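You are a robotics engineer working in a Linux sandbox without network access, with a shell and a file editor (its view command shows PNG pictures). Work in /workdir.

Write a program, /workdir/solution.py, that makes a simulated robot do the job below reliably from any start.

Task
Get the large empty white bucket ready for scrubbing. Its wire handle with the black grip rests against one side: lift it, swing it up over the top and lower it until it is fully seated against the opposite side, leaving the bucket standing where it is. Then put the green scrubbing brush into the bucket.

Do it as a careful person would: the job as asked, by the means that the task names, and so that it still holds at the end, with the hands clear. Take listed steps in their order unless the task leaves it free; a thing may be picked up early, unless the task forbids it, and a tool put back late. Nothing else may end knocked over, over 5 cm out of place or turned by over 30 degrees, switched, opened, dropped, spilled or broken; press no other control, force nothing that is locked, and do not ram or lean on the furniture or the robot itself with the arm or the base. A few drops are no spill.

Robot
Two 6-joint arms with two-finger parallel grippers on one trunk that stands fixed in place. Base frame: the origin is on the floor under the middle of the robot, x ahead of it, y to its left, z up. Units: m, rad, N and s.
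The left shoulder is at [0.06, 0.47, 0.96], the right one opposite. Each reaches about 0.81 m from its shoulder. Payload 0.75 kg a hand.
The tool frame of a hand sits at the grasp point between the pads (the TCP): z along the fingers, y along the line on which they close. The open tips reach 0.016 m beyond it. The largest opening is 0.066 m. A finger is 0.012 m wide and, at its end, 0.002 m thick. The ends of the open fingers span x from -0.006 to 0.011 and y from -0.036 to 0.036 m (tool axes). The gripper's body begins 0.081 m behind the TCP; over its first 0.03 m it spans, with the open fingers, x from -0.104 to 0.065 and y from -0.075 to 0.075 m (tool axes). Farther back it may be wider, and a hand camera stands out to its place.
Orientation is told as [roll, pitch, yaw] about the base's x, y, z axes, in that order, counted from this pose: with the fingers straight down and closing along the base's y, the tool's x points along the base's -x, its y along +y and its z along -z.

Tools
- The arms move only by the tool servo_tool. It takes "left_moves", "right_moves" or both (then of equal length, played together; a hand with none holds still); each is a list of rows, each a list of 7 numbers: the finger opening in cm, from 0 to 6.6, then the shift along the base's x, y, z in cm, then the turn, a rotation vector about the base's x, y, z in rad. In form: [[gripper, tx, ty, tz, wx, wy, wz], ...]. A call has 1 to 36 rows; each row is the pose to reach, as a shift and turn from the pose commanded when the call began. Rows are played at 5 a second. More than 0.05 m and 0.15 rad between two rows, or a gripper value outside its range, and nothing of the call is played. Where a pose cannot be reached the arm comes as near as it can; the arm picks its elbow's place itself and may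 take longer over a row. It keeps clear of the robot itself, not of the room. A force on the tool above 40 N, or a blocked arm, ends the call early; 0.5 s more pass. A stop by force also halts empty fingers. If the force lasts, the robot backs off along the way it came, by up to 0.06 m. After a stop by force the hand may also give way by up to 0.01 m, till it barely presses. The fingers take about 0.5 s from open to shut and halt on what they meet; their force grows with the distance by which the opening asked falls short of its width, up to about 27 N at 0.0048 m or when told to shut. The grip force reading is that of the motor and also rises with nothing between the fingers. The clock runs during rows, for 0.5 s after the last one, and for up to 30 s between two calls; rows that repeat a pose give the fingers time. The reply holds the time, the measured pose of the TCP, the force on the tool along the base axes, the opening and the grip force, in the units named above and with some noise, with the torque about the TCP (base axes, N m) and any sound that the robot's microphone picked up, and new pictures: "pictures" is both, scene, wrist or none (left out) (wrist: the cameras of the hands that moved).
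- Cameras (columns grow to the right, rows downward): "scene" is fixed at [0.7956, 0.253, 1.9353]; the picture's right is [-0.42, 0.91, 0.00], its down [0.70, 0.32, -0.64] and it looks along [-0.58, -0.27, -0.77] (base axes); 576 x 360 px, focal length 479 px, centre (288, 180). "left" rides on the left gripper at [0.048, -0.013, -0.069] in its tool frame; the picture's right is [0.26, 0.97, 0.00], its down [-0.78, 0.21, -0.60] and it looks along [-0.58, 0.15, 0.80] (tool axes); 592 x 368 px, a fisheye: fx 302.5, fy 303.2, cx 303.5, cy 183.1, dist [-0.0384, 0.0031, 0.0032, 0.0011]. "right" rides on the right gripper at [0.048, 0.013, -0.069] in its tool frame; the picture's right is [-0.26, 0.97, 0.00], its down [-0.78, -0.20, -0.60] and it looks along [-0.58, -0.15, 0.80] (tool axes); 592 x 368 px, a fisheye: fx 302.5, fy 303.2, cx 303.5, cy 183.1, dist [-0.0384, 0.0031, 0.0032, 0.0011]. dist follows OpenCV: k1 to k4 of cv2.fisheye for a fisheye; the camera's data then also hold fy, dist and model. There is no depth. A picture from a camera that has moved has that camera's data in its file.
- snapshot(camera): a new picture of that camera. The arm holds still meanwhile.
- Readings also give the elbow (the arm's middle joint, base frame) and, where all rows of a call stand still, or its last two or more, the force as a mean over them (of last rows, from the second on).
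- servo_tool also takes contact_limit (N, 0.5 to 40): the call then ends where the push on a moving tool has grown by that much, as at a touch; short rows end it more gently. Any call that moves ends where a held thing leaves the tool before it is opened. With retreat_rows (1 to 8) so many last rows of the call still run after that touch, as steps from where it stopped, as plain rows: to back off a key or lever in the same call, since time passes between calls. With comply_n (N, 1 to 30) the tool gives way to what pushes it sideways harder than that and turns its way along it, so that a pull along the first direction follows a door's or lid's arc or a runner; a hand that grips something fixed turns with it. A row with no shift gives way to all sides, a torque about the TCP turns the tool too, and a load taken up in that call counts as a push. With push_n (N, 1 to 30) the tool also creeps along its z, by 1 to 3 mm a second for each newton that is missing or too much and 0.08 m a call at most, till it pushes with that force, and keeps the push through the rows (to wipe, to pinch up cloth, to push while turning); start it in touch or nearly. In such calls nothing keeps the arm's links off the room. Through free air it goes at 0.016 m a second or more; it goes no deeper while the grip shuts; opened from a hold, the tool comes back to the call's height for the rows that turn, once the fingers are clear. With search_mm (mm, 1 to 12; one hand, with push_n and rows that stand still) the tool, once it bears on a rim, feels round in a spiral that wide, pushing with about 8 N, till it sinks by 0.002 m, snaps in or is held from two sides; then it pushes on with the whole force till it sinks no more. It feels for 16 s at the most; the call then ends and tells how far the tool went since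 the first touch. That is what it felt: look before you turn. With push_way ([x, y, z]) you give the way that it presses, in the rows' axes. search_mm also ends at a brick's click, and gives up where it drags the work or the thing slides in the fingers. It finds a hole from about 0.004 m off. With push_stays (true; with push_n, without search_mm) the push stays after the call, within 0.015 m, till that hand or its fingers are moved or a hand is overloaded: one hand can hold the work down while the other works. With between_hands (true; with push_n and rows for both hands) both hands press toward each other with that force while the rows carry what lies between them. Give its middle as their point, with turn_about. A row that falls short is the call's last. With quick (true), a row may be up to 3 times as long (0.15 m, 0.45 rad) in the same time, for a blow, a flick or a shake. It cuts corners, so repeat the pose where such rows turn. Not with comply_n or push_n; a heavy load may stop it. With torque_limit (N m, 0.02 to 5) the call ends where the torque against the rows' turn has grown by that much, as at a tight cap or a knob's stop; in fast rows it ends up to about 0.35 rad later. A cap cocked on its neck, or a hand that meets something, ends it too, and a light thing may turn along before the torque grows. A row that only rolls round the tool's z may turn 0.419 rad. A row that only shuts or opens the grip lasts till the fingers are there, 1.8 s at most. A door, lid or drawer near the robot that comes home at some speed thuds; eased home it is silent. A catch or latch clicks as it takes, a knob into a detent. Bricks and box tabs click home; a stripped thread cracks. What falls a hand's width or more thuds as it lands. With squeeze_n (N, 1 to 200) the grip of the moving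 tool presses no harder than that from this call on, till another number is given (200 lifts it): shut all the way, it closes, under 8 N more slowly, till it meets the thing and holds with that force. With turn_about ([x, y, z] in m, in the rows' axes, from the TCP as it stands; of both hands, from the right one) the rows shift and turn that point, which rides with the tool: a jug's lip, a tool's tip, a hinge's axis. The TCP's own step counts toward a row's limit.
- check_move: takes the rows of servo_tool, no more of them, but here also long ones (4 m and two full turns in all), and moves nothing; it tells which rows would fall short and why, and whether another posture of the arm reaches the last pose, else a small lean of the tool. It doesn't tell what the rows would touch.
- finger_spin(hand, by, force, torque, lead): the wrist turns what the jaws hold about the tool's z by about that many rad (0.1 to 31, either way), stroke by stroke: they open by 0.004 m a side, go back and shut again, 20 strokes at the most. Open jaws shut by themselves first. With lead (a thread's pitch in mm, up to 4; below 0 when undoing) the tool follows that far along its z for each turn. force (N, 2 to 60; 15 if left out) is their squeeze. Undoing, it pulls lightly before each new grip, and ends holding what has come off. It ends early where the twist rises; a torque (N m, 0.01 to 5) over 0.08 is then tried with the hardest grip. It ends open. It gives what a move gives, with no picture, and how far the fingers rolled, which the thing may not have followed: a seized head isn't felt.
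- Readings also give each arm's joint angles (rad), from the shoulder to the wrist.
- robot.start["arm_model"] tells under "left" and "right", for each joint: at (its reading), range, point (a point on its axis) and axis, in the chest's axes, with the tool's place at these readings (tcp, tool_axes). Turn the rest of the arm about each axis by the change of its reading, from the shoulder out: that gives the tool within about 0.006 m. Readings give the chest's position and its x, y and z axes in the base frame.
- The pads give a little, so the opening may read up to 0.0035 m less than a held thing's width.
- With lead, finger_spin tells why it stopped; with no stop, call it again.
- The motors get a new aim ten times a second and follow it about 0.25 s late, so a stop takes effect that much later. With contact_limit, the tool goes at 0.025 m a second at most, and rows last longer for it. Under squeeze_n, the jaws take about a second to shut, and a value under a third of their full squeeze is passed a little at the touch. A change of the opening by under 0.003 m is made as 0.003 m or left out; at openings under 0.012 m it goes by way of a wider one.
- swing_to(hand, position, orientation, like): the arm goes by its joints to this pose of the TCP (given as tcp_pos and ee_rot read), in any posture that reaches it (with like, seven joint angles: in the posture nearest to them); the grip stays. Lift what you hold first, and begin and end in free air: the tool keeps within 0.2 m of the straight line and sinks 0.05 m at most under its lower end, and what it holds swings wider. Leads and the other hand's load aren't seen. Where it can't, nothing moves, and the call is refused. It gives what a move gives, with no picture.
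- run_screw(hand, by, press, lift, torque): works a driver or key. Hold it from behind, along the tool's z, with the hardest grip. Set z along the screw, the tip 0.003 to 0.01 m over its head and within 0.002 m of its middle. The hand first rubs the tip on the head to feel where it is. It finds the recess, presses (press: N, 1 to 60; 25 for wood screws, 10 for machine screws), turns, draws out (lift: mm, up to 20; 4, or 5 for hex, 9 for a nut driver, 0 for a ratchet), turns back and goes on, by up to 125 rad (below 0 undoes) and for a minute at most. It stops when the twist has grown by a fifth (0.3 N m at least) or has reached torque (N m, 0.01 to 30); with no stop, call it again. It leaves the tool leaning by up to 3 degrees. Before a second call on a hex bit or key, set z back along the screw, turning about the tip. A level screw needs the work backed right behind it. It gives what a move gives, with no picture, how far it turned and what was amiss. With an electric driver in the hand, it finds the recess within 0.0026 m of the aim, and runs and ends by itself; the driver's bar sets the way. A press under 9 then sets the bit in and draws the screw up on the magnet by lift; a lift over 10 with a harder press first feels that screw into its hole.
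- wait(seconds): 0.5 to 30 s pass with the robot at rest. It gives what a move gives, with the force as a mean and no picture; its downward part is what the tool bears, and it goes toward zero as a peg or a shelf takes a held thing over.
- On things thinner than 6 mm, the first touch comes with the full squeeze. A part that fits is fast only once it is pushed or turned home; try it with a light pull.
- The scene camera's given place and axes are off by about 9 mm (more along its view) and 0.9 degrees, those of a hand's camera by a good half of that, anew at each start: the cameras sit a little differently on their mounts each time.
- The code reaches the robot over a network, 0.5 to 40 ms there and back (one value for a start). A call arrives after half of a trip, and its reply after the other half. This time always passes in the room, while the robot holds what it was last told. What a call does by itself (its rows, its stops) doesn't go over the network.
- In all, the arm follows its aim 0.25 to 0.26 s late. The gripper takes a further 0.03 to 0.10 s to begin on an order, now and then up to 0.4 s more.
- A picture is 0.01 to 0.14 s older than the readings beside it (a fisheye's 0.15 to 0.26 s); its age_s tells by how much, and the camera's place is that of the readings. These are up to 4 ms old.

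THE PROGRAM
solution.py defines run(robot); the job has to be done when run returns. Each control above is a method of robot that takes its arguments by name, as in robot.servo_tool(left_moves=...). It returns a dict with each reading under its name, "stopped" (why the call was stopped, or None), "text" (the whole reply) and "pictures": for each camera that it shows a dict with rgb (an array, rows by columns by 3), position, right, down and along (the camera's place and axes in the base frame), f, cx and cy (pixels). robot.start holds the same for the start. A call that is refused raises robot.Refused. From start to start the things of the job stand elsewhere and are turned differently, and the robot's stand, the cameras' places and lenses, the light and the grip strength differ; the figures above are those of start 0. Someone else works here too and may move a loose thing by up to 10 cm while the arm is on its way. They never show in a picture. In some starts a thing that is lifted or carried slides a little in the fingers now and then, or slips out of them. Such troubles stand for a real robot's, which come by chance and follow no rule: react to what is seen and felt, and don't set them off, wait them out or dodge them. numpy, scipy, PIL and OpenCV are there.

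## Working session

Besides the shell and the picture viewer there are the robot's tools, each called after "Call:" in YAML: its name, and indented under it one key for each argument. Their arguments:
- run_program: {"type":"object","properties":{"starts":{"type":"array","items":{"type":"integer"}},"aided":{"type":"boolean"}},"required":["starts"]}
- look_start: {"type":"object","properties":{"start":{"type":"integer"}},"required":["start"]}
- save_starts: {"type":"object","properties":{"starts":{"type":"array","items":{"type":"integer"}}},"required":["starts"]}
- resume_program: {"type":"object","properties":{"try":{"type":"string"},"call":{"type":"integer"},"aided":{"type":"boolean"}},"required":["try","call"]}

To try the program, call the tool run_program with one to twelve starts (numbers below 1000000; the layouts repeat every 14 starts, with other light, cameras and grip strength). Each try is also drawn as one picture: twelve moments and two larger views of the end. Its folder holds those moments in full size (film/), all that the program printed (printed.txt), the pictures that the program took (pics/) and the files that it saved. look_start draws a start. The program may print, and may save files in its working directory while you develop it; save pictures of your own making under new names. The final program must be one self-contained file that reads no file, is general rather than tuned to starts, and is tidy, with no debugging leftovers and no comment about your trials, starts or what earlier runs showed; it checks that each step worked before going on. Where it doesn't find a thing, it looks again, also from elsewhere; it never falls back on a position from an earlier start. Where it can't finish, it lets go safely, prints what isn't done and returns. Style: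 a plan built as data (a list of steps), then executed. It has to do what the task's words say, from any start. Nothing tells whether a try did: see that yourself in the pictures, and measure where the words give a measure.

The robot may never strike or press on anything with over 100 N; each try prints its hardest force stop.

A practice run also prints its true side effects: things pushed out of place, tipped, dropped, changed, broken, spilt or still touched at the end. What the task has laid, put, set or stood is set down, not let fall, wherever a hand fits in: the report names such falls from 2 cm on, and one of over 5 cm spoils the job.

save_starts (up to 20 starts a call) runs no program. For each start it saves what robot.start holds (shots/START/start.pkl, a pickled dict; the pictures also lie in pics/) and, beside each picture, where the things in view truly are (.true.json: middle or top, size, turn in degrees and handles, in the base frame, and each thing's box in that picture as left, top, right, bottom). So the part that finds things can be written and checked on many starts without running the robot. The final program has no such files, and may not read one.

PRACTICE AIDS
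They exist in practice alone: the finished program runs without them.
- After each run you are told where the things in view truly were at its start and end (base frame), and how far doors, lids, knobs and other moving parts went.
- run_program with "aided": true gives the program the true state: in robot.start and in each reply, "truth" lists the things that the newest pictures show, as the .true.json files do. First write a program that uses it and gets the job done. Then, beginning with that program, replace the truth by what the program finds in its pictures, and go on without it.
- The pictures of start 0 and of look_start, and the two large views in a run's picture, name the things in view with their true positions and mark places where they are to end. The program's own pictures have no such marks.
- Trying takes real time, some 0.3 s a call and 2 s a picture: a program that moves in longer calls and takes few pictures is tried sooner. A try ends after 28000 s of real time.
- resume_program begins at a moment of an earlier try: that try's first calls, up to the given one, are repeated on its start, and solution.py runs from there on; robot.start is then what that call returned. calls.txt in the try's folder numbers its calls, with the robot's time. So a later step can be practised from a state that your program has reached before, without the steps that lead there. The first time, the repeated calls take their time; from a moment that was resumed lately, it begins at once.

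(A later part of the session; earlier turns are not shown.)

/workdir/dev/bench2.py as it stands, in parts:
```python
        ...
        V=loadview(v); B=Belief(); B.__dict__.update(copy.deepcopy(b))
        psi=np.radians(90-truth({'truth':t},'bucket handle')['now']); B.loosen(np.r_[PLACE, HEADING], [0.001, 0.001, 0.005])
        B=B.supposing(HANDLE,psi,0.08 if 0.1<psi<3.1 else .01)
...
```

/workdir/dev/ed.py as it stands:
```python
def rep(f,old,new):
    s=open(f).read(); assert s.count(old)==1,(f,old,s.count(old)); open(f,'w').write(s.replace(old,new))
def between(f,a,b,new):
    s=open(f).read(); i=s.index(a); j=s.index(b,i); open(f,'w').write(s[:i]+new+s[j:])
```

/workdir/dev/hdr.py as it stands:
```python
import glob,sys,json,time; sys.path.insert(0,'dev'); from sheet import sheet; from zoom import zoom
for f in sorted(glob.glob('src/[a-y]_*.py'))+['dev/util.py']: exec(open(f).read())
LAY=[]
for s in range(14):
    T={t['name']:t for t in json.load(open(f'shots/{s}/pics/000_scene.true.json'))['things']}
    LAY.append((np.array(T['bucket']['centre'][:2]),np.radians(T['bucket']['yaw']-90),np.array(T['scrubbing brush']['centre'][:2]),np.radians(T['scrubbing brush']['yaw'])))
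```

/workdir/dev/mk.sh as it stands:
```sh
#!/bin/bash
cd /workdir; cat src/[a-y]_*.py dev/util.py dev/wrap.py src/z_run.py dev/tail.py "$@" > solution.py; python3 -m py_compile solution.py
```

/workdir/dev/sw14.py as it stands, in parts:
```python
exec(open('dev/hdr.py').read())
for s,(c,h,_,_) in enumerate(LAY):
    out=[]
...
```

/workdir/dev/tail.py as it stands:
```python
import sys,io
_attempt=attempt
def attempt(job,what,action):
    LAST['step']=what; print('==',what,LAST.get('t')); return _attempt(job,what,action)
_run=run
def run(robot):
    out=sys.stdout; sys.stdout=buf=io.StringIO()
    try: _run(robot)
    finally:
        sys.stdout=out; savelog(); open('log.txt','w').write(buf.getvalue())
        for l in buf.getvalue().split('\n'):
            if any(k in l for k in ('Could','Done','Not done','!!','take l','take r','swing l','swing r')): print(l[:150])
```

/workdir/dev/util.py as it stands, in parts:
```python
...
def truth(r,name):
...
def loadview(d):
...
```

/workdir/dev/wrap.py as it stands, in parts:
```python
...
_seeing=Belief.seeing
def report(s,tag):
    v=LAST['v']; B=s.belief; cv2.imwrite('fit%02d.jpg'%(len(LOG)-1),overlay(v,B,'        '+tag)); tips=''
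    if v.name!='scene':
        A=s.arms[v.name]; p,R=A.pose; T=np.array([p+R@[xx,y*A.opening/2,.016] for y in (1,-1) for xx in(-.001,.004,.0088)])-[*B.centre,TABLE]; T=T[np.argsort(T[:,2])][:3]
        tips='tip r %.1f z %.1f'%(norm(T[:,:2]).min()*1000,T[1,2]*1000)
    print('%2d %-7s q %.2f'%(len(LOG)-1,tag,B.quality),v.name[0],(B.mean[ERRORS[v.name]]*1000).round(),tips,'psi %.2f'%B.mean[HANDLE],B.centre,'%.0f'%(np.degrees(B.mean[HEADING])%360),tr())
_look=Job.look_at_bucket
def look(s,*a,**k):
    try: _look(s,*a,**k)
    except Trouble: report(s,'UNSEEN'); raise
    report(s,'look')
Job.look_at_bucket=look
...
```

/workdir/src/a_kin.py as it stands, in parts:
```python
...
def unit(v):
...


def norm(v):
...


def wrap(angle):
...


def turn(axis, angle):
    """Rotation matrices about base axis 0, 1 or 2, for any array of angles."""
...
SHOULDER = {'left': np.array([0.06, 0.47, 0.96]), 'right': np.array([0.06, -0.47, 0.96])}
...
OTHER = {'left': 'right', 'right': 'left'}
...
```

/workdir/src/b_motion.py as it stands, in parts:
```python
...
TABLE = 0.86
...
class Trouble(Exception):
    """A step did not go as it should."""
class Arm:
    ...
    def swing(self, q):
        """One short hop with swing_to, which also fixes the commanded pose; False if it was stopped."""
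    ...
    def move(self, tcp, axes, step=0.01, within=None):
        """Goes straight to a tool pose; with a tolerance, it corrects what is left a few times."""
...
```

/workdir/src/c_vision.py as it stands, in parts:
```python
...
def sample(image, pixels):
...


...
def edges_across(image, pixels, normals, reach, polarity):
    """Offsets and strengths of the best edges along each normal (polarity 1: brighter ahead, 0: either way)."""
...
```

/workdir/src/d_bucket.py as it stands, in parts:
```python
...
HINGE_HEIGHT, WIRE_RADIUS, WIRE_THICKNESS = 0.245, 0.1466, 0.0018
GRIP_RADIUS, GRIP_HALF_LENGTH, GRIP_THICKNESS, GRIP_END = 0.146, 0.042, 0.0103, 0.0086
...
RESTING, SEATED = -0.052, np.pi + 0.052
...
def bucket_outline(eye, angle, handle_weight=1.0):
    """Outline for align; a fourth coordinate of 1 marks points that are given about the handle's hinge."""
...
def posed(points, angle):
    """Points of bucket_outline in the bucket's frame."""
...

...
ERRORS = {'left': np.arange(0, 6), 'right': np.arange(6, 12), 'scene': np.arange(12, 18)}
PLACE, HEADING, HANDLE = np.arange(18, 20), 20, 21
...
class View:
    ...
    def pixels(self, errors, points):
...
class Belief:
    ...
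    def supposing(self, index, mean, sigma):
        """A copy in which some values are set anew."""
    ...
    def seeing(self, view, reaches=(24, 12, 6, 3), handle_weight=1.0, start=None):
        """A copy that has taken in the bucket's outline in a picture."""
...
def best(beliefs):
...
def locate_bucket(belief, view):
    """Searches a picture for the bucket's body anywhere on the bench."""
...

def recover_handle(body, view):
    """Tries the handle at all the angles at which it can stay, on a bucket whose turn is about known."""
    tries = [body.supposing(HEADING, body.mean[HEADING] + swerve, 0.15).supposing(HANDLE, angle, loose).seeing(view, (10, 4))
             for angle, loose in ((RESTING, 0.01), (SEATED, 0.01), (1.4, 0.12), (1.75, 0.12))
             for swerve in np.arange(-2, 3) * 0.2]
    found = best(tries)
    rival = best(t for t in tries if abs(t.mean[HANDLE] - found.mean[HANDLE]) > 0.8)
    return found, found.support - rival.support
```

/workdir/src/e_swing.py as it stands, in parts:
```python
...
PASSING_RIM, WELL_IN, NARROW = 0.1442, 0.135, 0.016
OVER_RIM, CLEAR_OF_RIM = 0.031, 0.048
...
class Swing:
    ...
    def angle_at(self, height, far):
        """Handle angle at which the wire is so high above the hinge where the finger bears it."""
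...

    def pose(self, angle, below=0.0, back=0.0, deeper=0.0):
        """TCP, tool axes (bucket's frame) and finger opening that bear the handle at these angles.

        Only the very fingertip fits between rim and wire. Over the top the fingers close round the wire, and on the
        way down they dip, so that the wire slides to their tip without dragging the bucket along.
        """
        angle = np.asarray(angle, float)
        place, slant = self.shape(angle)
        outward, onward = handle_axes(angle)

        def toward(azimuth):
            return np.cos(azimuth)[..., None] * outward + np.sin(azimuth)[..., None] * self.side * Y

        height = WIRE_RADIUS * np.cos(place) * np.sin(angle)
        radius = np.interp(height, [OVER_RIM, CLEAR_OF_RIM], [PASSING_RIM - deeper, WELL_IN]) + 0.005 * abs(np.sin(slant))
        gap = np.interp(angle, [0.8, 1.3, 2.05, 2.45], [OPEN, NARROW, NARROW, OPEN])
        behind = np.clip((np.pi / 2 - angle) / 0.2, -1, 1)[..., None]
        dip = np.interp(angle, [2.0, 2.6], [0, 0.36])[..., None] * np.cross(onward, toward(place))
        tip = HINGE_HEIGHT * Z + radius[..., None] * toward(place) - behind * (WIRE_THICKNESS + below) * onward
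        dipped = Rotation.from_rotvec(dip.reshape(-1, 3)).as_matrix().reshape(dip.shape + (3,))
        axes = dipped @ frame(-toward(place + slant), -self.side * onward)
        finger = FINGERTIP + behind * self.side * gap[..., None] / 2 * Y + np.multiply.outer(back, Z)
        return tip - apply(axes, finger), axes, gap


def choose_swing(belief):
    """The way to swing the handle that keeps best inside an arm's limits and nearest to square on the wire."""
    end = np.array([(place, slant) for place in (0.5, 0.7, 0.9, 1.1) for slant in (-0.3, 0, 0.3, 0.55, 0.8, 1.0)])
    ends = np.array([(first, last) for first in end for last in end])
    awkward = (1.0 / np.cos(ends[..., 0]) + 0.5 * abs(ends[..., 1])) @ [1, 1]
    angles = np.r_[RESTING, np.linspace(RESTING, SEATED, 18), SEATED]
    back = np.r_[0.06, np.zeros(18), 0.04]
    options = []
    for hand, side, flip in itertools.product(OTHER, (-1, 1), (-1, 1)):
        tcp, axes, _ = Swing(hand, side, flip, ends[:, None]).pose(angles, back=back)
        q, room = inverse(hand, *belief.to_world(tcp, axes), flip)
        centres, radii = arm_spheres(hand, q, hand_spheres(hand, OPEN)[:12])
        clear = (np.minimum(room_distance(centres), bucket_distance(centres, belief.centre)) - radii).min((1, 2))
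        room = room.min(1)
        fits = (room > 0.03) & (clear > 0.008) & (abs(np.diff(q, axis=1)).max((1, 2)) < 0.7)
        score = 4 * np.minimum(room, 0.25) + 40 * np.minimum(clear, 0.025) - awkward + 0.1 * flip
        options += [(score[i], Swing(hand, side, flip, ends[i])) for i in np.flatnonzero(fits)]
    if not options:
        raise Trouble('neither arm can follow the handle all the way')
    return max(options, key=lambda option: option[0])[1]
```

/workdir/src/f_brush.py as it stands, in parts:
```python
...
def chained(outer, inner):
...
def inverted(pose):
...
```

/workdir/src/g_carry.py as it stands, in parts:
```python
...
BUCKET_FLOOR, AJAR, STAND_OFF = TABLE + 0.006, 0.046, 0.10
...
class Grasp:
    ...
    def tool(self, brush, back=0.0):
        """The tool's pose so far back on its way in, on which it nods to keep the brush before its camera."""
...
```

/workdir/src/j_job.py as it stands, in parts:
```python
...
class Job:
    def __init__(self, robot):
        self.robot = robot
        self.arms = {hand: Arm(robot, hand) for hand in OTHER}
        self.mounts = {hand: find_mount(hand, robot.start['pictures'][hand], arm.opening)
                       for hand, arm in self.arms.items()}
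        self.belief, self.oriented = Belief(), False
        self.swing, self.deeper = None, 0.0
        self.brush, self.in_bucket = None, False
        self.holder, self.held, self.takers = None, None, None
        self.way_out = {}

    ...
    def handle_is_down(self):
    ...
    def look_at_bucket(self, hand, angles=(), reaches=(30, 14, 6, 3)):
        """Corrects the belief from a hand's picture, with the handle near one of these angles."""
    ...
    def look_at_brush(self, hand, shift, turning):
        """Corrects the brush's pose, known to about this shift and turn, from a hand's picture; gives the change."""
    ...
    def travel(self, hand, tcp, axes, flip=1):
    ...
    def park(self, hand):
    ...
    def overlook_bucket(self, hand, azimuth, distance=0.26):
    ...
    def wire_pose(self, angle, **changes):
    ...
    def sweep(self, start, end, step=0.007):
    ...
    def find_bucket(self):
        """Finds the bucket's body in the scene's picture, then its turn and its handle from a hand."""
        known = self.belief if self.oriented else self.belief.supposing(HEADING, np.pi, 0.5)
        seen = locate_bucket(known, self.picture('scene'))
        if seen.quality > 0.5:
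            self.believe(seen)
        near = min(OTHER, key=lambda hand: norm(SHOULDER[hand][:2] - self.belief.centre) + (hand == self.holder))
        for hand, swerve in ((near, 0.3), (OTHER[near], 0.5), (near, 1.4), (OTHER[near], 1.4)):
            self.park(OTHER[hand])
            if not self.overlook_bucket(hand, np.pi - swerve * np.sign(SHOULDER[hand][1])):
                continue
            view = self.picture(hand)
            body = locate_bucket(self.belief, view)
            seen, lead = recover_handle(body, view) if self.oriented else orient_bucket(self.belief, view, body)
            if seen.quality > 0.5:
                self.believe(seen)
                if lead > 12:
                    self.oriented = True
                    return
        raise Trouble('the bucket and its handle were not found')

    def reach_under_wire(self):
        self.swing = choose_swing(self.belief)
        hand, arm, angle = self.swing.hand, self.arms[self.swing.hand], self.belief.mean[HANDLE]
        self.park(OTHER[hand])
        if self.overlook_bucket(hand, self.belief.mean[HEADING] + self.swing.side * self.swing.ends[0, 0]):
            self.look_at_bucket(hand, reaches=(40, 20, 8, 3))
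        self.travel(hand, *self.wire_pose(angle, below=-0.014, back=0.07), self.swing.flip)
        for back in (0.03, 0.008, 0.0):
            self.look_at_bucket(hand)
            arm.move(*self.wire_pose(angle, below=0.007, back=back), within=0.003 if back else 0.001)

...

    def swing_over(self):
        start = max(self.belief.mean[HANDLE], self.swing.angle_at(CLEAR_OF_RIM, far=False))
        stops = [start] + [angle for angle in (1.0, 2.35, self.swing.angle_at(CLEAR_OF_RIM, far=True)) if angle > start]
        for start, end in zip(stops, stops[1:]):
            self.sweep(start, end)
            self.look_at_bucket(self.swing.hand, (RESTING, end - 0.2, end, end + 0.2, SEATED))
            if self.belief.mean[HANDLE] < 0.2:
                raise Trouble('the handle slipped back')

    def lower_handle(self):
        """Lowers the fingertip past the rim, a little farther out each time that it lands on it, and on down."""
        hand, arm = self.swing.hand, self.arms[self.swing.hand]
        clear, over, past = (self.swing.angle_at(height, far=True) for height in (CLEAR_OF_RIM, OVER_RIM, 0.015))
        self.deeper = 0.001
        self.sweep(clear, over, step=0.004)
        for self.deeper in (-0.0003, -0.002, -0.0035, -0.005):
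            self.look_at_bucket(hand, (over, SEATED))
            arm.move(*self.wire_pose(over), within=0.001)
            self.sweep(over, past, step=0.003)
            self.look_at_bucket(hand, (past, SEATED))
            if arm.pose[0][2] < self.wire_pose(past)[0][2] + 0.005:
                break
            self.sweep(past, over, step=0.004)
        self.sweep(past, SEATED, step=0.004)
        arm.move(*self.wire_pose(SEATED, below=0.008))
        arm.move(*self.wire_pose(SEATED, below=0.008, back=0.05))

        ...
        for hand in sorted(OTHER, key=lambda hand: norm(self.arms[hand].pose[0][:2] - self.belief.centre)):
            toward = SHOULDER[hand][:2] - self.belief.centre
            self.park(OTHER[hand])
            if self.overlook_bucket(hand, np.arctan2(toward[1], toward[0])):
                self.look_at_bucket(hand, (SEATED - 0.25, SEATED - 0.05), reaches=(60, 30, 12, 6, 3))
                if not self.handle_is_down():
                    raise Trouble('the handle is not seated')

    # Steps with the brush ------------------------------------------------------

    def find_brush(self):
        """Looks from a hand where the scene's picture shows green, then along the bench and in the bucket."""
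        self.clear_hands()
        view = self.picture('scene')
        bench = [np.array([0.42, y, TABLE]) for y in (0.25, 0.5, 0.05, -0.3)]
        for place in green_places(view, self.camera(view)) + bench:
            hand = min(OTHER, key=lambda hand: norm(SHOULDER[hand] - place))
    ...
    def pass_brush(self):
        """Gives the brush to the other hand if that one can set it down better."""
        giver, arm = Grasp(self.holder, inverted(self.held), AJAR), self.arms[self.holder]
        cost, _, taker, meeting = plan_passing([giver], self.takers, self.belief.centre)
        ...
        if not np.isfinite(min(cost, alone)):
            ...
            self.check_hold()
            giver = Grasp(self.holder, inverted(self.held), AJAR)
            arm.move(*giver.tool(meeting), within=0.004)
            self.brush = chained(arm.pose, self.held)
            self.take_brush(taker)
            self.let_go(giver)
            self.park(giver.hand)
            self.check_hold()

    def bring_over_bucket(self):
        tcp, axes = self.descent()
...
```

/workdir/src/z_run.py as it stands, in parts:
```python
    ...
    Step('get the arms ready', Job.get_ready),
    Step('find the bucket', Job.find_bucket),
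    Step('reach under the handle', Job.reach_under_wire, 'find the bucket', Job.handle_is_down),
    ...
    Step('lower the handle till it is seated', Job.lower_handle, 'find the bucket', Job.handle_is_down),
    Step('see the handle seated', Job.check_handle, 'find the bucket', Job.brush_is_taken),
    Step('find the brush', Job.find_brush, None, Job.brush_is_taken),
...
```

```bash
cd /workdir; cat > dev/t.py <<'E'
exec(open('dev/hdr.py').read())
def hq(V,B):
    x=B.mean[np.r_[ERRORS[V.name],18:22]]; eye=(V.pose(x[:6])[0]-[x[6],x[7],TABLE])@turn(2,x[8]); P,T,pol,w=bucket_outline(eye,x[9])
    pr=lambda P: V.pixels(x[:6],posed(P,x[9])@turn(2,x[8]).T+[x[6],x[7],TABLE])
    px=pr(P); ok=(w>0)&(P[:,3]>0)&(sample(V.blind,px)<.5)
    if ok.sum()<3: return 0,0,0
    P,T,w,px=P[ok],T[ok],w[ok],px[ok]; al=(pr(P+T*.01)-px)*100; w=w*np.minimum(norm(al)/4,1.5)
    o,s=edges_across(V.tones,px,unit(al)[:,::-1]*[1,-1],3,0*w); m=(s*np.exp(-.5*(o/.8)**2)).max(1)
    g=pr(np.c_[np.full(9,GRIP_RADIUS),np.linspace(-.035,.035,9),np.zeros(9),np.ones(9)])
    return m@w/w.sum(),w.sum(),np.median(sample(V.rgb.mean(2).astype(np.float32),g))
for d in sorted(glob.glob('runs/02[2-4]*/log.pkl')):
    L=pickle.load(open(d,'rb')); n=0
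    for i,(v,b,t,step) in enumerate(L):
        if not step or not (step in('find the bucket','see the handle seated')) or not b['oriented'] if 'oriented' in b else False: continue
        if step not in('find the bucket','see the handle seated') or i<4: continue
        hd=truth({'truth':t},'bucket handle')
        n+=1
        if n>6: break
        V=loadview(v); B=Belief(); B.__dict__.update(copy.deepcopy(b)); body=locate_bucket(B,V); out=[]
        for angle,loose in ((RESTING, 0.01), (SEATED, 0.01), (1.4, 0.12), (1.75, 0.12)):
            F=best(body.supposing(HEADING, body.mean[HEADING] + sw, 0.15).supposing(HANDLE, angle, loose).seeing(V, (10, 4)) for sw in np.arange(-2,3)*.2)
            out.append('%3.0f q%.2f w%3.0f g%3.0f'%(F.support,*hq(V,F)))
        print(d[5:-8],i,V.name[0],'psi',hd and '%.2f'%np.radians(90-hd['now']),' | '.join(out))
E
python3 dev/t.py
```

```text
022_start0 10 s psi 1.69  81 q0.37 w 34 g254 |  69 q0.16 w 76 g103 |  74 q0.29 w 77 g248 | 114 q0.74 w 76 g106
022_start0 11 r psi -0.05 118 q0.62 w123 g 59 |  81 q0.00 w  0 g  0 |  91 q0.37 w140 g210 |  95 q0.41 w140 g 34
022_start0 20 s psi 1.70  82 q0.39 w 33 g248 |  70 q0.17 w 76 g102 |  72 q0.19 w 82 g251 | 114 q0.74 w 76 g105
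022_start0 21 r psi -0.05 122 q0.66 w123 g 69 |  82 q0.00 w  0 g  0 |  91 q0.40 w139 g237 |  98 q0.42 w142 g 30
022_start0 31 s psi 1.70  81 q0.37 w 33 g252 |  69 q0.18 w 81 g 98 |  70 q0.18 w 82 g253 | 115 q0.77 w 76 g105
022_start0 32 r psi -0.05 117 q0.63 w123 g 62 |  77 q0.00 w  0 g  0 |  86 q0.40 w138 g214 |  91 q0.42 w135 g 27
022_start1 10 s psi 1.66  72 q0.39 w  6 g225 |  62 q0.19 w 69 g230 | 102 q0.80 w 70 g 97 | 105 q0.80 w 70 g 97
022_start1 11 r psi 1.66  46 q0.07 w115 g127 |  73 q0.58 w  2 g213 |  83 q0.38 w110 g252 | 116 q0.71 w112 g 90
022_start1 19 s psi 1.71  71 q0.34 w  6 g228 |  61 q0.18 w 69 g233 |  98 q0.78 w 70 g 96 | 102 q0.78 w 70 g 96
022_start1 20 r psi 1.71  46 q0.08 w115 g126 |  73 q0.51 w  2 g207 |  81 q0.39 w112 g248 | 120 q0.74 w113 g 86
022_start4 11 s psi 1.69  79 q0.25 w 39 g183 |  73 q0.14 w 55 g140 |  70 q0.14 w 71 g219 | 110 q0.74 w 68 g 72
022_start4 12 r psi 1.69  60 q0.12 w 54 g161 |  62 q0.20 w 40 g183 |  68 q0.26 w 80 g 38 |  92 q0.58 w 71 g 31
022_start4 23 s psi 3.19  80 q0.21 w 38 g197 |  94 q0.53 w 52 g185 |  70 q0.11 w 70 g221 |  71 q0.11 w 67 g227
022_start4 24 r psi 3.19  55 q0.12 w 66 g168 |  71 q0.43 w 57 g196 |  61 q0.25 w 77 g 32 |  53 q0.19 w107 g246
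022_start4 25 l psi 3.19  43 q0.11 w 86 g148 |  63 q0.64 w 12 g165 |  55 q0.29 w140 g135 |  72 q0.41 w137 g 41
022_start4 26 r psi 3.19  75 q0.00 w  0 g  0 |  95 q0.51 w108 g 78 |  58 q0.16 w127 g100 |  60 q0.17 w123 g109
022_start5 5 s psi -0.05  73 q0.71 w 61 g 68 |  49 q0.18 w  2 g171 |  57 q0.46 w 60 g163 |  59 q0.51 w 61 g104
022_start5 6 r psi -0.05  86 q0.67 w 80 g 95 |  66 q0.63 w 15 g218 |  52 q0.31 w130 g255 |  59 q0.28 w 95 g 61
022_start5 18 s psi 3.19  41 q0.26 w 60 g109 |  46 q0.62 w  3 g153 |  56 q0.48 w 59 g166 |  54 q0.50 w 60 g157
022_start5 19 r psi 3.19  48 q0.08 w 79 g187 |  68 q0.43 w 18 g233 |  51 q0.12 w 82 g211 |  53 q0.17 w 95 g254
023_start5 5 s psi -0.05  73 q0.71 w 61 g 68 |  49 q0.15 w  2 g174 |  57 q0.46 w 60 g163 |  59 q0.51 w 61 g104
023_start5 6 r psi -0.05  87 q0.70 w 75 g101 |  62 q0.29 w 18 g217 |  44 q0.18 w127 g205 |  51 q0.19 w102 g254
024_start0 13 r psi 3.19  75 q0.15 w 92 g104 |  94 q0.65 w 15 g142 |  87 q0.40 w132 g 57 |  92 q0.42 w120 g149
024_start0 14 l psi 3.19  52 q0.13 w 63 g 71 |  66 q0.56 w 22 g156 |  55 q0.27 w135 g141 |  62 q0.33 w135 g 93
024_start0 15 s psi 3.19  77 q0.33 w 36 g247 |  93 q0.51 w 65 g104 |  69 q0.17 w 77 g254 |  69 q0.17 w 73 g245
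024_start0 16 r psi 3.19  72 q0.16 w123 g103 |  90 q0.49 w  5 g132 |  98 q0.37 w125 g228 | 102 q0.38 w128 g 33
024_start0 19 s psi 3.19  79 q0.30 w 36 g247 |  94 q0.51 w 65 g101 |  71 q0.16 w 76 g254 |  70 q0.14 w 73 g245
024_start0 20 r psi 3.19  69 q0.18 w120 g101 |  89 q0.51 w  5 g129 |  99 q0.43 w133 g222 | 100 q0.39 w132 g 33
024_start1 8 s psi -0.05  77 q0.74 w  5 g234 |  67 q0.20 w 70 g232 |  77 q0.33 w 72 g 52 |  77 q0.33 w 72 g 43
024_start1 9 r psi -0.05  97 q0.60 w117 g106 |  64 q0.40 w  2 g203 |  61 q0.29 w115 g241 |  69 q0.35 w113 g 56
024_start1 21 l psi 3.19  45 q0.06 w 56 g 83 |  64 q0.51 w 34 g180 |  44 q0.19 w114 g157 |  48 q0.30 w110 g 31
024_start1 22 r psi 3.19  35 q0.11 w 99 g167 |  55 q0.59 w 10 g200 |  56 q0.35 w133 g 81 |  60 q0.37 w 97 g 46
024_start4 14 r psi 3.19  61 q0.16 w 18 g172 |  76 q0.60 w 64 g218 |  68 q0.34 w101 g 49 |  57 q0.26 w102 g192
024_start4 15 l psi 3.19  37 q0.10 w107 g 54 |  55 q0.00 w  0 g  0 |  55 q0.29 w142 g125 |  45 q0.22 w142 g 88
024_start5 8 s psi -0.05  71 q0.74 w 60 g 64 |  45 q0.21 w  3 g164 |  52 q0.43 w 61 g156 |  54 q0.49 w 60 g139
024_start5 9 r psi -0.05  90 q0.65 w 83 g107 |  66 q0.44 w 16 g233 |  51 q0.19 w128 g175 |  57 q0.26 w101 g216
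024_start5 21 r psi 3.19  51 q0.22 w 57 g247 |  65 q0.41 w 25 g235 |  56 q0.23 w 76 g 61 |  56 q0.22 w 94 g253
024_start5 22 l psi 3.19  51 q0.19 w 95 g113 |  67 q0.48 w  6 g183 |  66 q0.29 w128 g114 |  64 q0.32 w 93 g 47
024_start5 23 s psi 3.19  40 q0.29 w 61 g 92 |  44 q0.43 w  3 g165 |  48 q0.38 w 62 g160 |  51 q0.48 w 58 g156
024_start5 24 r psi 3.19  28 q0.12 w 90 g226 |  48 q0.44 w 13 g254 |  30 q0.21 w106 g254 |  36 q0.22 w103 g254
```

```bash
cd /workdir; python3 - <<'E'
exec(open('dev/ed.py').read())
f='src/e_swing.py'
rep(f,"(1.0 / np.cos(ends[..., 0]) + 0.5 * abs(ends[..., 1])) @ [1, 1]","(0.8 / np.cos(ends[..., 0]) + 0.7 * abs(ends[..., 1])) @ [1.2, 1]")
rep(f,"(-0.3, 0, 0.3, 0.55, 0.8, 1.0)","(-0.3, 0, 0.3, 0.55, 0.8)")
rep(f,"below=0.0, back=0.0, deeper=0.0","below=0.0, out=0.0, deeper=0.0")
rep(f,"""        radius = np.interp(height, [OVER_RIM, CLEAR_OF_RIM], [PASSING_RIM - deeper, WELL_IN]) + 0.005 * abs(np.sin(slant))
""","""        radius = (np.interp(height, [OVER_RIM, CLEAR_OF_RIM], [PASSING_RIM - deeper, WELL_IN])
                  + 0.005 * abs(np.sin(slant)) + out)
""")
rep(f," + np.multiply.outer(back, Z)","")
rep(f,"back = np.r_[0.06, np.zeros(18), 0.04]","out = np.r_[0.05, np.zeros(18), 0.035]")
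rep(f,"pose(angles, back=back)","pose(angles, out=out)")
f='src/d_bucket.py'
between(f,"def recover_handle","    found = best(tries)",'''def recover_handle(body, view):
    """Tries the handle at all the angles at which it can stay, on a bucket whose turn is about known."""
    tries = []
    for (angle, loose), swerve in itertools.product(((RESTING, 0.01), (SEATED, 0.01), (1.4, 0.12), (1.75, 0.12)),
                                                    np.arange(-2, 3) * 0.2):
        guess = body.supposing(HEADING, body.mean[HEADING] + swerve, 0.15).supposing(HANDLE, angle, loose)
        tries.append(guess.seeing(view, (10, 4)))
        tries[-1].support -= 20 * np.sin(angle)  # a raised wire is easily mistaken for the rim
''')
f='src/j_job.py'
between(f,"        self.travel(hand, *self.wire_pose(angle, below=-0.014","    def swing_over",'''        self.travel(hand, *self.wire_pose(angle, below=-0.06, out=0.055), self.swing.flip)
        self.look_at_bucket(hand)
        arm.move(*self.wire_pose(angle, below=-0.045, out=0.016), within=0.003)
        self.look_at_bucket(hand)
        arm.move(*self.wire_pose(angle, below=0.008, out=0.016))
        arm.move(*self.wire_pose(angle, below=0.008), step=0.004, within=0.001)

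    def lift_handle(self):
        hand, start = self.swing.hand, self.belief.mean[HANDLE]
        raised = max(start, self.swing.angle_at(CLEAR_OF_RIM, far=False))
        self.arms[hand].move(*self.wire_pose(start), within=0.001)
        self.sweep(start, raised, step=0.004)
        self.look_at_bucket(hand, (RESTING, raised))
        if self.belief.mean[HANDLE] < raised / 2:
            self.deeper = min(self.deeper + 0.0015, 0.003)
            raise Trouble('the handle did not come up')

''')
between(f,"        arm.move(*self.wire_pose(SEATED, below=0.008, back=0.05))","    # Steps with the brush",'''        arm.move(*self.wire_pose(SEATED, below=0.008, out=0.025))
        arm.move(*self.wire_pose(SEATED, below=-0.02, out=0.04))
        self.look_at_bucket(hand, (SEATED - 0.3, SEATED - 0.05))
        if not self.handle_is_down():
            raise Trouble('the handle is not seated')

    def check_handle(self):
        """Sees from each hand in turn that the handle stays down, which also tells how each arm's readings err."""
        for hand in sorted(OTHER, key=lambda hand: norm(self.arms[hand].pose[0][:2] - self.belief.centre)):
            toward = SHOULDER[hand][:2] - self.belief.centre
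            self.park(OTHER[hand])
            if self.overlook_bucket(hand, np.arctan2(toward[1], toward[0])):
                self.look_at_bucket(hand, (RESTING, SEATED), reaches=(60, 30, 12, 6, 3))
                if not self.handle_is_down():
                    raise Trouble('the handle is not on the far side')

''')
rep(f,"if lead > 12:","if lead > (7 if self.oriented else 12):")
rep(f,'''            giver = Grasp(self.holder, inverted(self.held), AJAR)
            arm.move(*giver.tool(meeting), within=0.004)
            self.brush = chained(arm.pose, self.held)
''','''            giver = Grasp(self.holder, inverted(self.held), AJAR)
            arm.move(*giver.tool(meeting), within=0.004)
            self.travel(taker.hand, *taker.tool(meeting, STAND_OFF))
            self.brush = chained(arm.pose, self.held)
            self.look_at_brush(taker.hand, 0.025, 0.12)
            tcp, axes = arm.pose
            arm.move(tcp + meeting[0] - self.brush[0], axes)
            self.brush = self.brush[0] + arm.pose[0] - tcp, self.brush[1]
''')
f='dev/wrap.py'
rep(f,"def report(s,tag):\n","""def tipr(s,hand):
    B=s.belief; A=s.arms[hand]; p,R=A.pose; T=np.array([p+R@[xx,y*A.opening/2,.016] for y in (1,-1) for xx in(-.001,.004,.0088)])-[*B.centre,TABLE]; T=T[np.argsort(T[:,2])][:3]
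    return 'r %.1f z %.1f'%(norm(T-HINGE_HEIGHT*Z).min()*1000,T[1,2]*1000)
def report(s,tag,pre=''):
""")
between(f,"        A=s.arms[v.name]; p,R=A.pose; T=","    print('%2d %-7s q","        tips=pre+' > '+tipr(s,v.name)\n")
rep(f,"    try: _look(s,*a,**k)\n","    pre=tipr(s,a[0])\n    try: _look(s,*a,**k)\n")
rep(f,"report(s,'look')","report(s,'look',pre)")
E
python3 dev/sw14.py; dev/mk.sh
```

```text
0 [ 0.458 -0.17 ] 178 r+1+1 [ 0.5 -0.3  0.7  0.8] 0.42 | r+1+1 [ 0.5 -0.3  0.9  0.8] 0.41 | r+1+1 [0.5 0.  0.9 0.3] 0.27 0.7s
1 [ 0.437 -0.142] 182 l-1+1 [0.5 0.  0.9 0.8] 0.26 | l-1+1 [0.5 0.  0.9 0.8] 0.31 | r+1+1 [0.5 0.  0.9 0.3] 0.27 0.7s
2 [0.372 0.032] 164 r+1+1 [0.7 0.  0.7 0.3] 0.67 | r+1+1 [0.5 0.  0.7 0.3] 0.45 | r+1+1 [0.7 0.  0.7 0. ] 0.31 0.7s
3 [ 0.444 -0.087] 127 r+1+1 [0.7 0.  0.5 0. ] 0.47 | r+1+1 [0.7 0.  0.5 0. ] 0.40 | r+1+1 [0.7 0.  0.5 0. ] 0.41 0.7s
4 [ 0.482 -0.099] 115 r+1+1 [0.7 0.  0.7 0. ] 0.37 | r+1+1 [0.7 0.  0.7 0. ] 0.40 | r+1+1 [0.7 0.  0.5 0. ] 0.23 0.6s
5 [ 0.437 -0.084] 151 r+1+1 [0.5 0.  0.7 0. ] 0.39 | r+1+1 [0.5 0.  0.7 0.3] 0.68 | r+1+1 [0.5 0.  0.7 0. ] 0.44 0.6s
6 [ 0.438 -0.015] 193 l-1+1 [0.5  0.   0.7  0.55] 0.58 | l-1+1 [0.5  0.   0.7  0.55] 0.65 | l-1+1 [0.5  0.   0.7  0.55] 0.50 0.6s
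7 [ 0.445 -0.079] 120 r+1+1 [0.7 0.  0.5 0. ] 0.36 | r+1+1 [0.7 0.  0.5 0. ] 0.33 | r+1+1 [0.5 0.3 0.5 0. ] 0.34 0.6s
8 [ 0.442 -0.084] 126 r+1+1 [0.7 0.  0.5 0. ] 0.45 | r+1+1 [0.7 0.  0.5 0. ] 0.43 | r+1+1 [0.7 0.  0.5 0. ] 0.39 0.6s
9 [ 0.49  -0.046] 111 r+1+1 [0.9 0.  0.7 0. ] 0.37 | r+1+1 [0.7 0.3 0.7 0. ] 0.34 | r+1+1 [0.9 0.  0.7 0. ] 0.33 0.6s
10 [ 0.405 -0.015] 207 l-1+1 [0.7 0.  0.7 0. ] 0.35 | l-1+1 [0.5 0.  0.7 0. ] 0.31 | l-1+1 [0.7 0.  0.7 0. ] 0.25 0.6s
11 [ 0.381 -0.079] 192 l-1+1 [0.7 0.  0.9 0. ] 0.22 | l-1+1 [0.7 0.  0.7 0.3] 0.34 | l-1+1 [0.7  0.   0.7  0.55] 0.64 0.6s
12 [ 0.479 -0.095] 143 r+1+1 [0.5 0.  0.7 0. ] 0.48 | r+1+1 [0.5 0.  0.7 0. ] 0.24 | r+1+1 [0.5 0.  0.7 0. ] 0.53 0.6s
13 [0.46 0.01] 243 l-1+1 [0.7 0.3 0.7 0. ] 0.35 | l-1+1 [0.9 0.  0.7 0. ] 0.34 | l-1+1 [0.7 0.3 0.7 0. ] 0.42 0.6s
[[-0.54   0.841  0.   ]
 [ 0.659  0.603 -0.45 ]]
```

```bash
cd /workdir; echo "del PLAN[6:]" > dev/swingonly.py; dev/mk.sh dev/swingonly.py
```

```text
(no output)
```

Call:
run_program:
  starts: [0,1,5,6,11,13,2,9]
  aided: true

```text
start 0: the program ran to its end; ended at 75 s after 53 calls; force stops 0; side effects: none; picture: runs/025_start0/film.png
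truly, at the start (base frame, m): bucket handle middle [0.325, -0.165, 1.098], turned to 93.0 degrees (shut 93.0, open -93.0); scrubbing brush middle [0.365, 0.089, 0.902], turned -65.0 degrees; bucket middle [0.458, -0.17, 0.992], turned -92.0 degrees; wooden spoon middle [0.481, 0.48, 0.868], turned 88.0 degrees
truly, at the end (base frame, m): bucket handle middle [0.589, -0.177, 1.098], turned to -93.0 degrees (shut 93.0, open -93.0); scrubbing brush middle [0.365, 0.089, 0.902], turned -65.0 degrees; bucket middle [0.457, -0.171, 0.992], turned -93.0 degrees; wooden spoon middle [0.481, 0.48, 0.868], turned 88.0 degrees
truly, parts that move: bucket handle turns from 93 (shut) to -93 (open) degrees: 93 at the start, -93 to 93 on the way, -93 at the end; bench burner knob turns from 0 (shut) to 160 (open) degrees: 0 at the start, 0 to 0 on the way, 0 at the end
   swing right 1 1 [ 0.5 -0.3  0.7  0.8] [0.9, 0.89]
Done: the handle is seated on the other side and the brush is in the bucket.

start 1: the program ran to its end; ended at 73 s after 51 calls; force stops 0; side effects: none; picture: runs/025_start1/film.png
truly, at the start (base frame, m): bucket handle middle [0.304, -0.146, 1.098], turned to 93.0 degrees (shut 93.0, open -93.0); scrubbing brush middle [0.505, 0.128, 0.902], turned 13.0 degrees; bucket middle [0.437, -0.142, 0.992], turned -88.0 degrees; wooden spoon middle [0.545, 0.426, 0.868], turned 88.0 degrees
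truly, at the end (base frame, m): bucket handle middle [0.569, -0.139, 1.098], turned to -93.0 degrees (shut 93.0, open -93.0); scrubbing brush middle [0.505, 0.128, 0.902], turned 13.0 degrees; bucket middle [0.436, -0.143, 0.992], turned -89.0 degrees; wooden spoon middle [0.545, 0.426, 0.868], turned 88.0 degrees
truly, parts that move: bucket handle turns from 93 (shut) to -93 (open) degrees: 93 at the start, -93 to 93 on the way, -93 at the end; bench burner knob turns from 0 (shut) to 160 (open) degrees: 0 at the start, 0 to 0 on the way, 0 at the end
   swing right 1 1 [ 0.5 -0.3  0.7  0.8] [0.88, 0.89]
Done: the handle is seated on the other side and the brush is in the bucket.

start 5: the program ran to its end; ended at 69 s after 45 calls; force stops 0; side effects: none; picture: runs/025_start5/film.png
truly, at the start (base frame, m): bucket handle middle [0.32, -0.02, 1.098], turned to 93.0 degrees (shut 93.0, open -93.0); scrubbing brush middle [0.431, 0.307, 0.902], turned 177.0 degrees; bucket middle [0.437, -0.084, 0.992], turned -119.0 degrees; wooden spoon middle [0.545, 0.539, 0.868], turned 88.0 degrees; bench burner knob middle [0.632, 0.378, 0.923], turned to 0.0 degrees (shut 0.0, open 160.0)
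truly, at the end (base frame, m): bucket handle middle [0.554, -0.149, 1.098], turned to -93.0 degrees (shut 93.0, open -93.0); scrubbing brush middle [0.431, 0.307, 0.902], turned 177.0 degrees; bucket middle [0.438, -0.085, 0.992], turned -119.0 degrees; wooden spoon middle [0.545, 0.539, 0.868], turned 88.0 degrees; bench burner knob middle [0.632, 0.378, 0.923], turned to 0.0 degrees (shut 0.0, open 160.0)
truly, parts that move: bucket handle turns from 93 (shut) to -93 (open) degrees: 93 at the start, -93 to 93 on the way, -93 at the end; bench burner knob turns from 0 (shut) to 160 (open) degrees: 0 at the start, 0 to 0 on the way, 0 at the end
   swing right 1 1 [0.5 0.  0.7 0. ] [0.91, 0.71]
Done: the handle is seated on the other side and the brush is in the bucket.

start 6: the program ran to its end; ended at 76 s after 49 calls; force stops 0; side effects: none; picture: runs/025_start6/film.png
truly, at the start (base frame, m): bucket handle middle [0.309, -0.046, 1.098], turned to 93.0 degrees (shut 93.0, open -93.0); scrubbing brush middle [0.38, 0.24, 0.902], turned 156.0 degrees; bucket middle [0.438, -0.015, 0.992], turned -77.0 degrees; wooden spoon middle [0.469, 0.63, 0.868], turned 88.0 degrees; bench burner knob middle [0.632, 0.428, 0.923], turned to 0.0 degrees (shut 0.0, open 160.0); bench burner spark button middle [0.634, 0.32, 0.923], slid to -0.0 (shut 0.0, open 0.006)
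truly, at the end (base frame, m): bucket handle middle [0.565, 0.018, 1.098], turned to -93.0 degrees (shut 93.0, open -93.0); scrubbing brush middle [0.38, 0.24, 0.902], turned 156.0 degrees; bucket middle [0.437, -0.014, 0.992], turned -76.0 degrees; bench burner spark button middle [0.634, 0.32, 0.923], slid to -0.0 (shut 0.0, open 0.006); bench burner knob middle [0.632, 0.428, 0.923], turned to 0.0 degrees (shut 0.0, open 160.0)
truly, parts that move: bucket handle turns from 93 (shut) to -93 (open) degrees: 93 at the start, -93 to 93 on the way, -93 at the end; bench burner knob turns from 0 (shut) to 160 (open) degrees: 0 at the start, 0 to 0 on the way, 0 at the end; bench burner spark button slides from 0 (shut) to 6 (open) mm: -0 at the start, -0 to -0 on the way, -0 at the end
   swing left -1 1 [0.5  0.   0.7  0.55] [0.91, 0.74]
Done: the handle is seated on the other side and the brush is in the bucket.

start 11: the program ran to its end; ended at 80 s after 51 calls; force stops 0; side effects: none; picture: runs/025_start11/film.png
truly, at the start (base frame, m): bucket handle middle [0.251, -0.107, 1.098], turned to 93.0 degrees (shut 93.0, open -93.0); scrubbing brush middle [0.473, 0.309, 0.902], turned -29.0 degrees; bucket middle [0.381, -0.079, 0.992], turned -78.0 degrees; wooden spoon middle [0.505, 0.58, 0.868], turned 88.0 degrees; bench burner knob middle [0.632, 0.378, 0.923], turned to 0.0 degrees (shut 0.0, open 160.0)
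truly, at the end (base frame, m): bucket handle middle [0.499, -0.041, 1.098], turned to -93.0 degrees (shut 93.0, open -93.0); scrubbing brush middle [0.473, 0.309, 0.902], turned -29.0 degrees; bucket middle [0.371, -0.075, 0.992], turned -75.0 degrees; bench burner spark button middle [0.634, 0.27, 0.923], slid to -0.0 (shut 0.0, open 0.006); bench burner knob middle [0.632, 0.378, 0.923], turned to 0.0 degrees (shut 0.0, open 160.0)
truly, parts that move: bucket handle turns from 93 (shut) to -93 (open) degrees: 93 at the start, -93 to 93 on the way, -93 at the end; bench burner knob turns from 0 (shut) to 160 (open) degrees: 0 at the start, 0 to 0 on the way, 0 at the end; bench burner spark button slides from 0 (shut) to 6 (open) mm: -0 at the start, -0 to -0 on the way, -0 at the end
   swing left -1 1 [0.7 0.  0.9 0. ] [0.84, 0.75]
Done: the handle is seated on the other side and the brush is in the bucket.

start 13: the program ran to its end; ended at 63 s after 48 calls; force stops 0; side effects: none; picture: runs/025_start13/film.png
truly, at the start (base frame, m): bucket handle middle [0.399, -0.108, 1.098], turned to 93.0 degrees (shut 93.0, open -93.0); scrubbing brush middle [0.41, 0.336, 0.902], turned 101.0 degrees; bucket middle [0.46, 0.01, 0.992], turned -27.0 degrees; wooden spoon middle [0.545, 0.589, 0.868], turned 88.0 degrees; bench burner knob middle [0.632, 0.428, 0.923], turned to 0.0 degrees (shut 0.0, open 160.0)
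truly, at the end (base frame, m): bucket handle middle [0.399, -0.108, 1.098], turned to 93.0 degrees (shut 93.0, open -93.0); scrubbing brush middle [0.41, 0.336, 0.902], turned 101.0 degrees; bucket middle [0.46, 0.01, 0.992], turned -27.0 degrees; wooden spoon middle [0.545, 0.589, 0.868], turned 88.0 degrees; bench burner knob middle [0.632, 0.428, 0.923], turned to 0.0 degrees (shut 0.0, open 160.0); bench burner spark button middle [0.634, 0.32, 0.923], slid to -0.0 (shut 0.0, open 0.006)
truly, parts that move: bucket handle turns from 93 (shut) to -93 (open) degrees: 93 at the start, 93 to 93 on the way, 93 at the end; bench burner knob turns from 0 (shut) to 160 (open) degrees: 0 at the start, 0 to 0 on the way, 0 at the end; bench burner spark button slides from 0 (shut) to 6 (open) mm: -0 at the start, -0 to -0 on the way, -0 at the end
   swing left -1 1 [0.7 0.3 0.7 0. ] [0.88, 0.75]
Could not reach under the handle: a pose is beyond the left arm.
   swing left -1 1 [0.7 0.3 0.7 0. ] [0.88, 0.75]
Could not reach under the handle: a pose is beyond the left arm.
   swing left -1 1 [0.7 0.3 0.7 0. ] [0.88, 0.75]
Could not reach under the handle: a pose is beyond the left arm.
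   swing left -1 1 [0.7 0.3 0.7 0. ] [0.88, 0.75]
Could not reach under the handle: a pose is beyond the left arm.
   swing left -1 1 [0.7 0.3 0.7 0. ] [0.88, 0.75]
Could not reach under the handle: a pose is beyond the left arm.
Not done: reach under the handle; lift the handle; swing the handle over the top; lower the handle till it is seated.

start 2: the program ran to its end; ended at 71 s after 39 calls; force stops 0; side effects: none; picture: runs/025_start2/film.png
truly, at the start (base frame, m): bucket handle middle [0.245, 0.069, 1.098], turned to 93.0 degrees (shut 93.0, open -93.0); scrubbing brush middle [0.336, 0.31, 0.902], turned 152.0 degrees; bucket middle [0.372, 0.032, 0.992], turned -106.0 degrees; wooden spoon middle [0.472, 0.53, 0.868], turned 88.0 degrees; bench burner knob middle [0.632, 0.328, 0.923], turned to 0.0 degrees (shut 0.0, open 160.0)
truly, at the end (base frame, m): bucket handle middle [0.499, -0.007, 1.098], turned to -93.0 degrees (shut 93.0, open -93.0); scrubbing brush middle [0.336, 0.31, 0.902], turned 152.0 degrees; bucket middle [0.371, 0.029, 0.992], turned -106.0 degrees
truly, parts that move: bucket handle turns from 93 (shut) to -93 (open) degrees: 93 at the start, -93 to 93 on the way, -93 at the end; bench burner knob turns from 0 (shut) to 160 (open) degrees: 0 at the start, 0 to 0 on the way, 0 at the end
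   swing right 1 1 [0.7 0.  0.7 0. ] [0.92, 0.79]
Could not swing the handle over the top: a pose is beyond the right arm.
Could not back off: a pose is beyond the right arm.
Done: the handle is seated on the other side and the brush is in the bucket.

start 9: the program ran to its end; ended at 71 s after 49 calls; force stops 0; side effects: none; picture: runs/025_start9/film.png
truly, at the start (base frame, m): bucket handle middle [0.442, 0.078, 1.098], turned to 93.0 degrees (shut 93.0, open -93.0); scrubbing brush middle [0.494, 0.234, 0.902], turned -69.0 degrees; bucket middle [0.49, -0.046, 0.992], turned -159.0 degrees; wooden spoon middle [0.55, 0.58, 0.868], turned 88.0 degrees
truly, at the end (base frame, m): bucket handle middle [0.533, -0.17, 1.098], turned to -93.0 degrees (shut 93.0, open -93.0); scrubbing brush middle [0.494, 0.234, 0.902], turned -69.0 degrees; bucket middle [0.488, -0.045, 0.992], turned -160.0 degrees; wooden spoon middle [0.55, 0.58, 0.868], turned 88.0 degrees
truly, parts that move: bucket handle turns from 93 (shut) to -93 (open) degrees: 93 at the start, -93 to 93 on the way, -93 at the end
   swing right 1 1 [0.7  0.55 0.5  0.  ] [0.92, 0.86]
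Done: the handle is seated on the other side and the brush is in the bucket.
```

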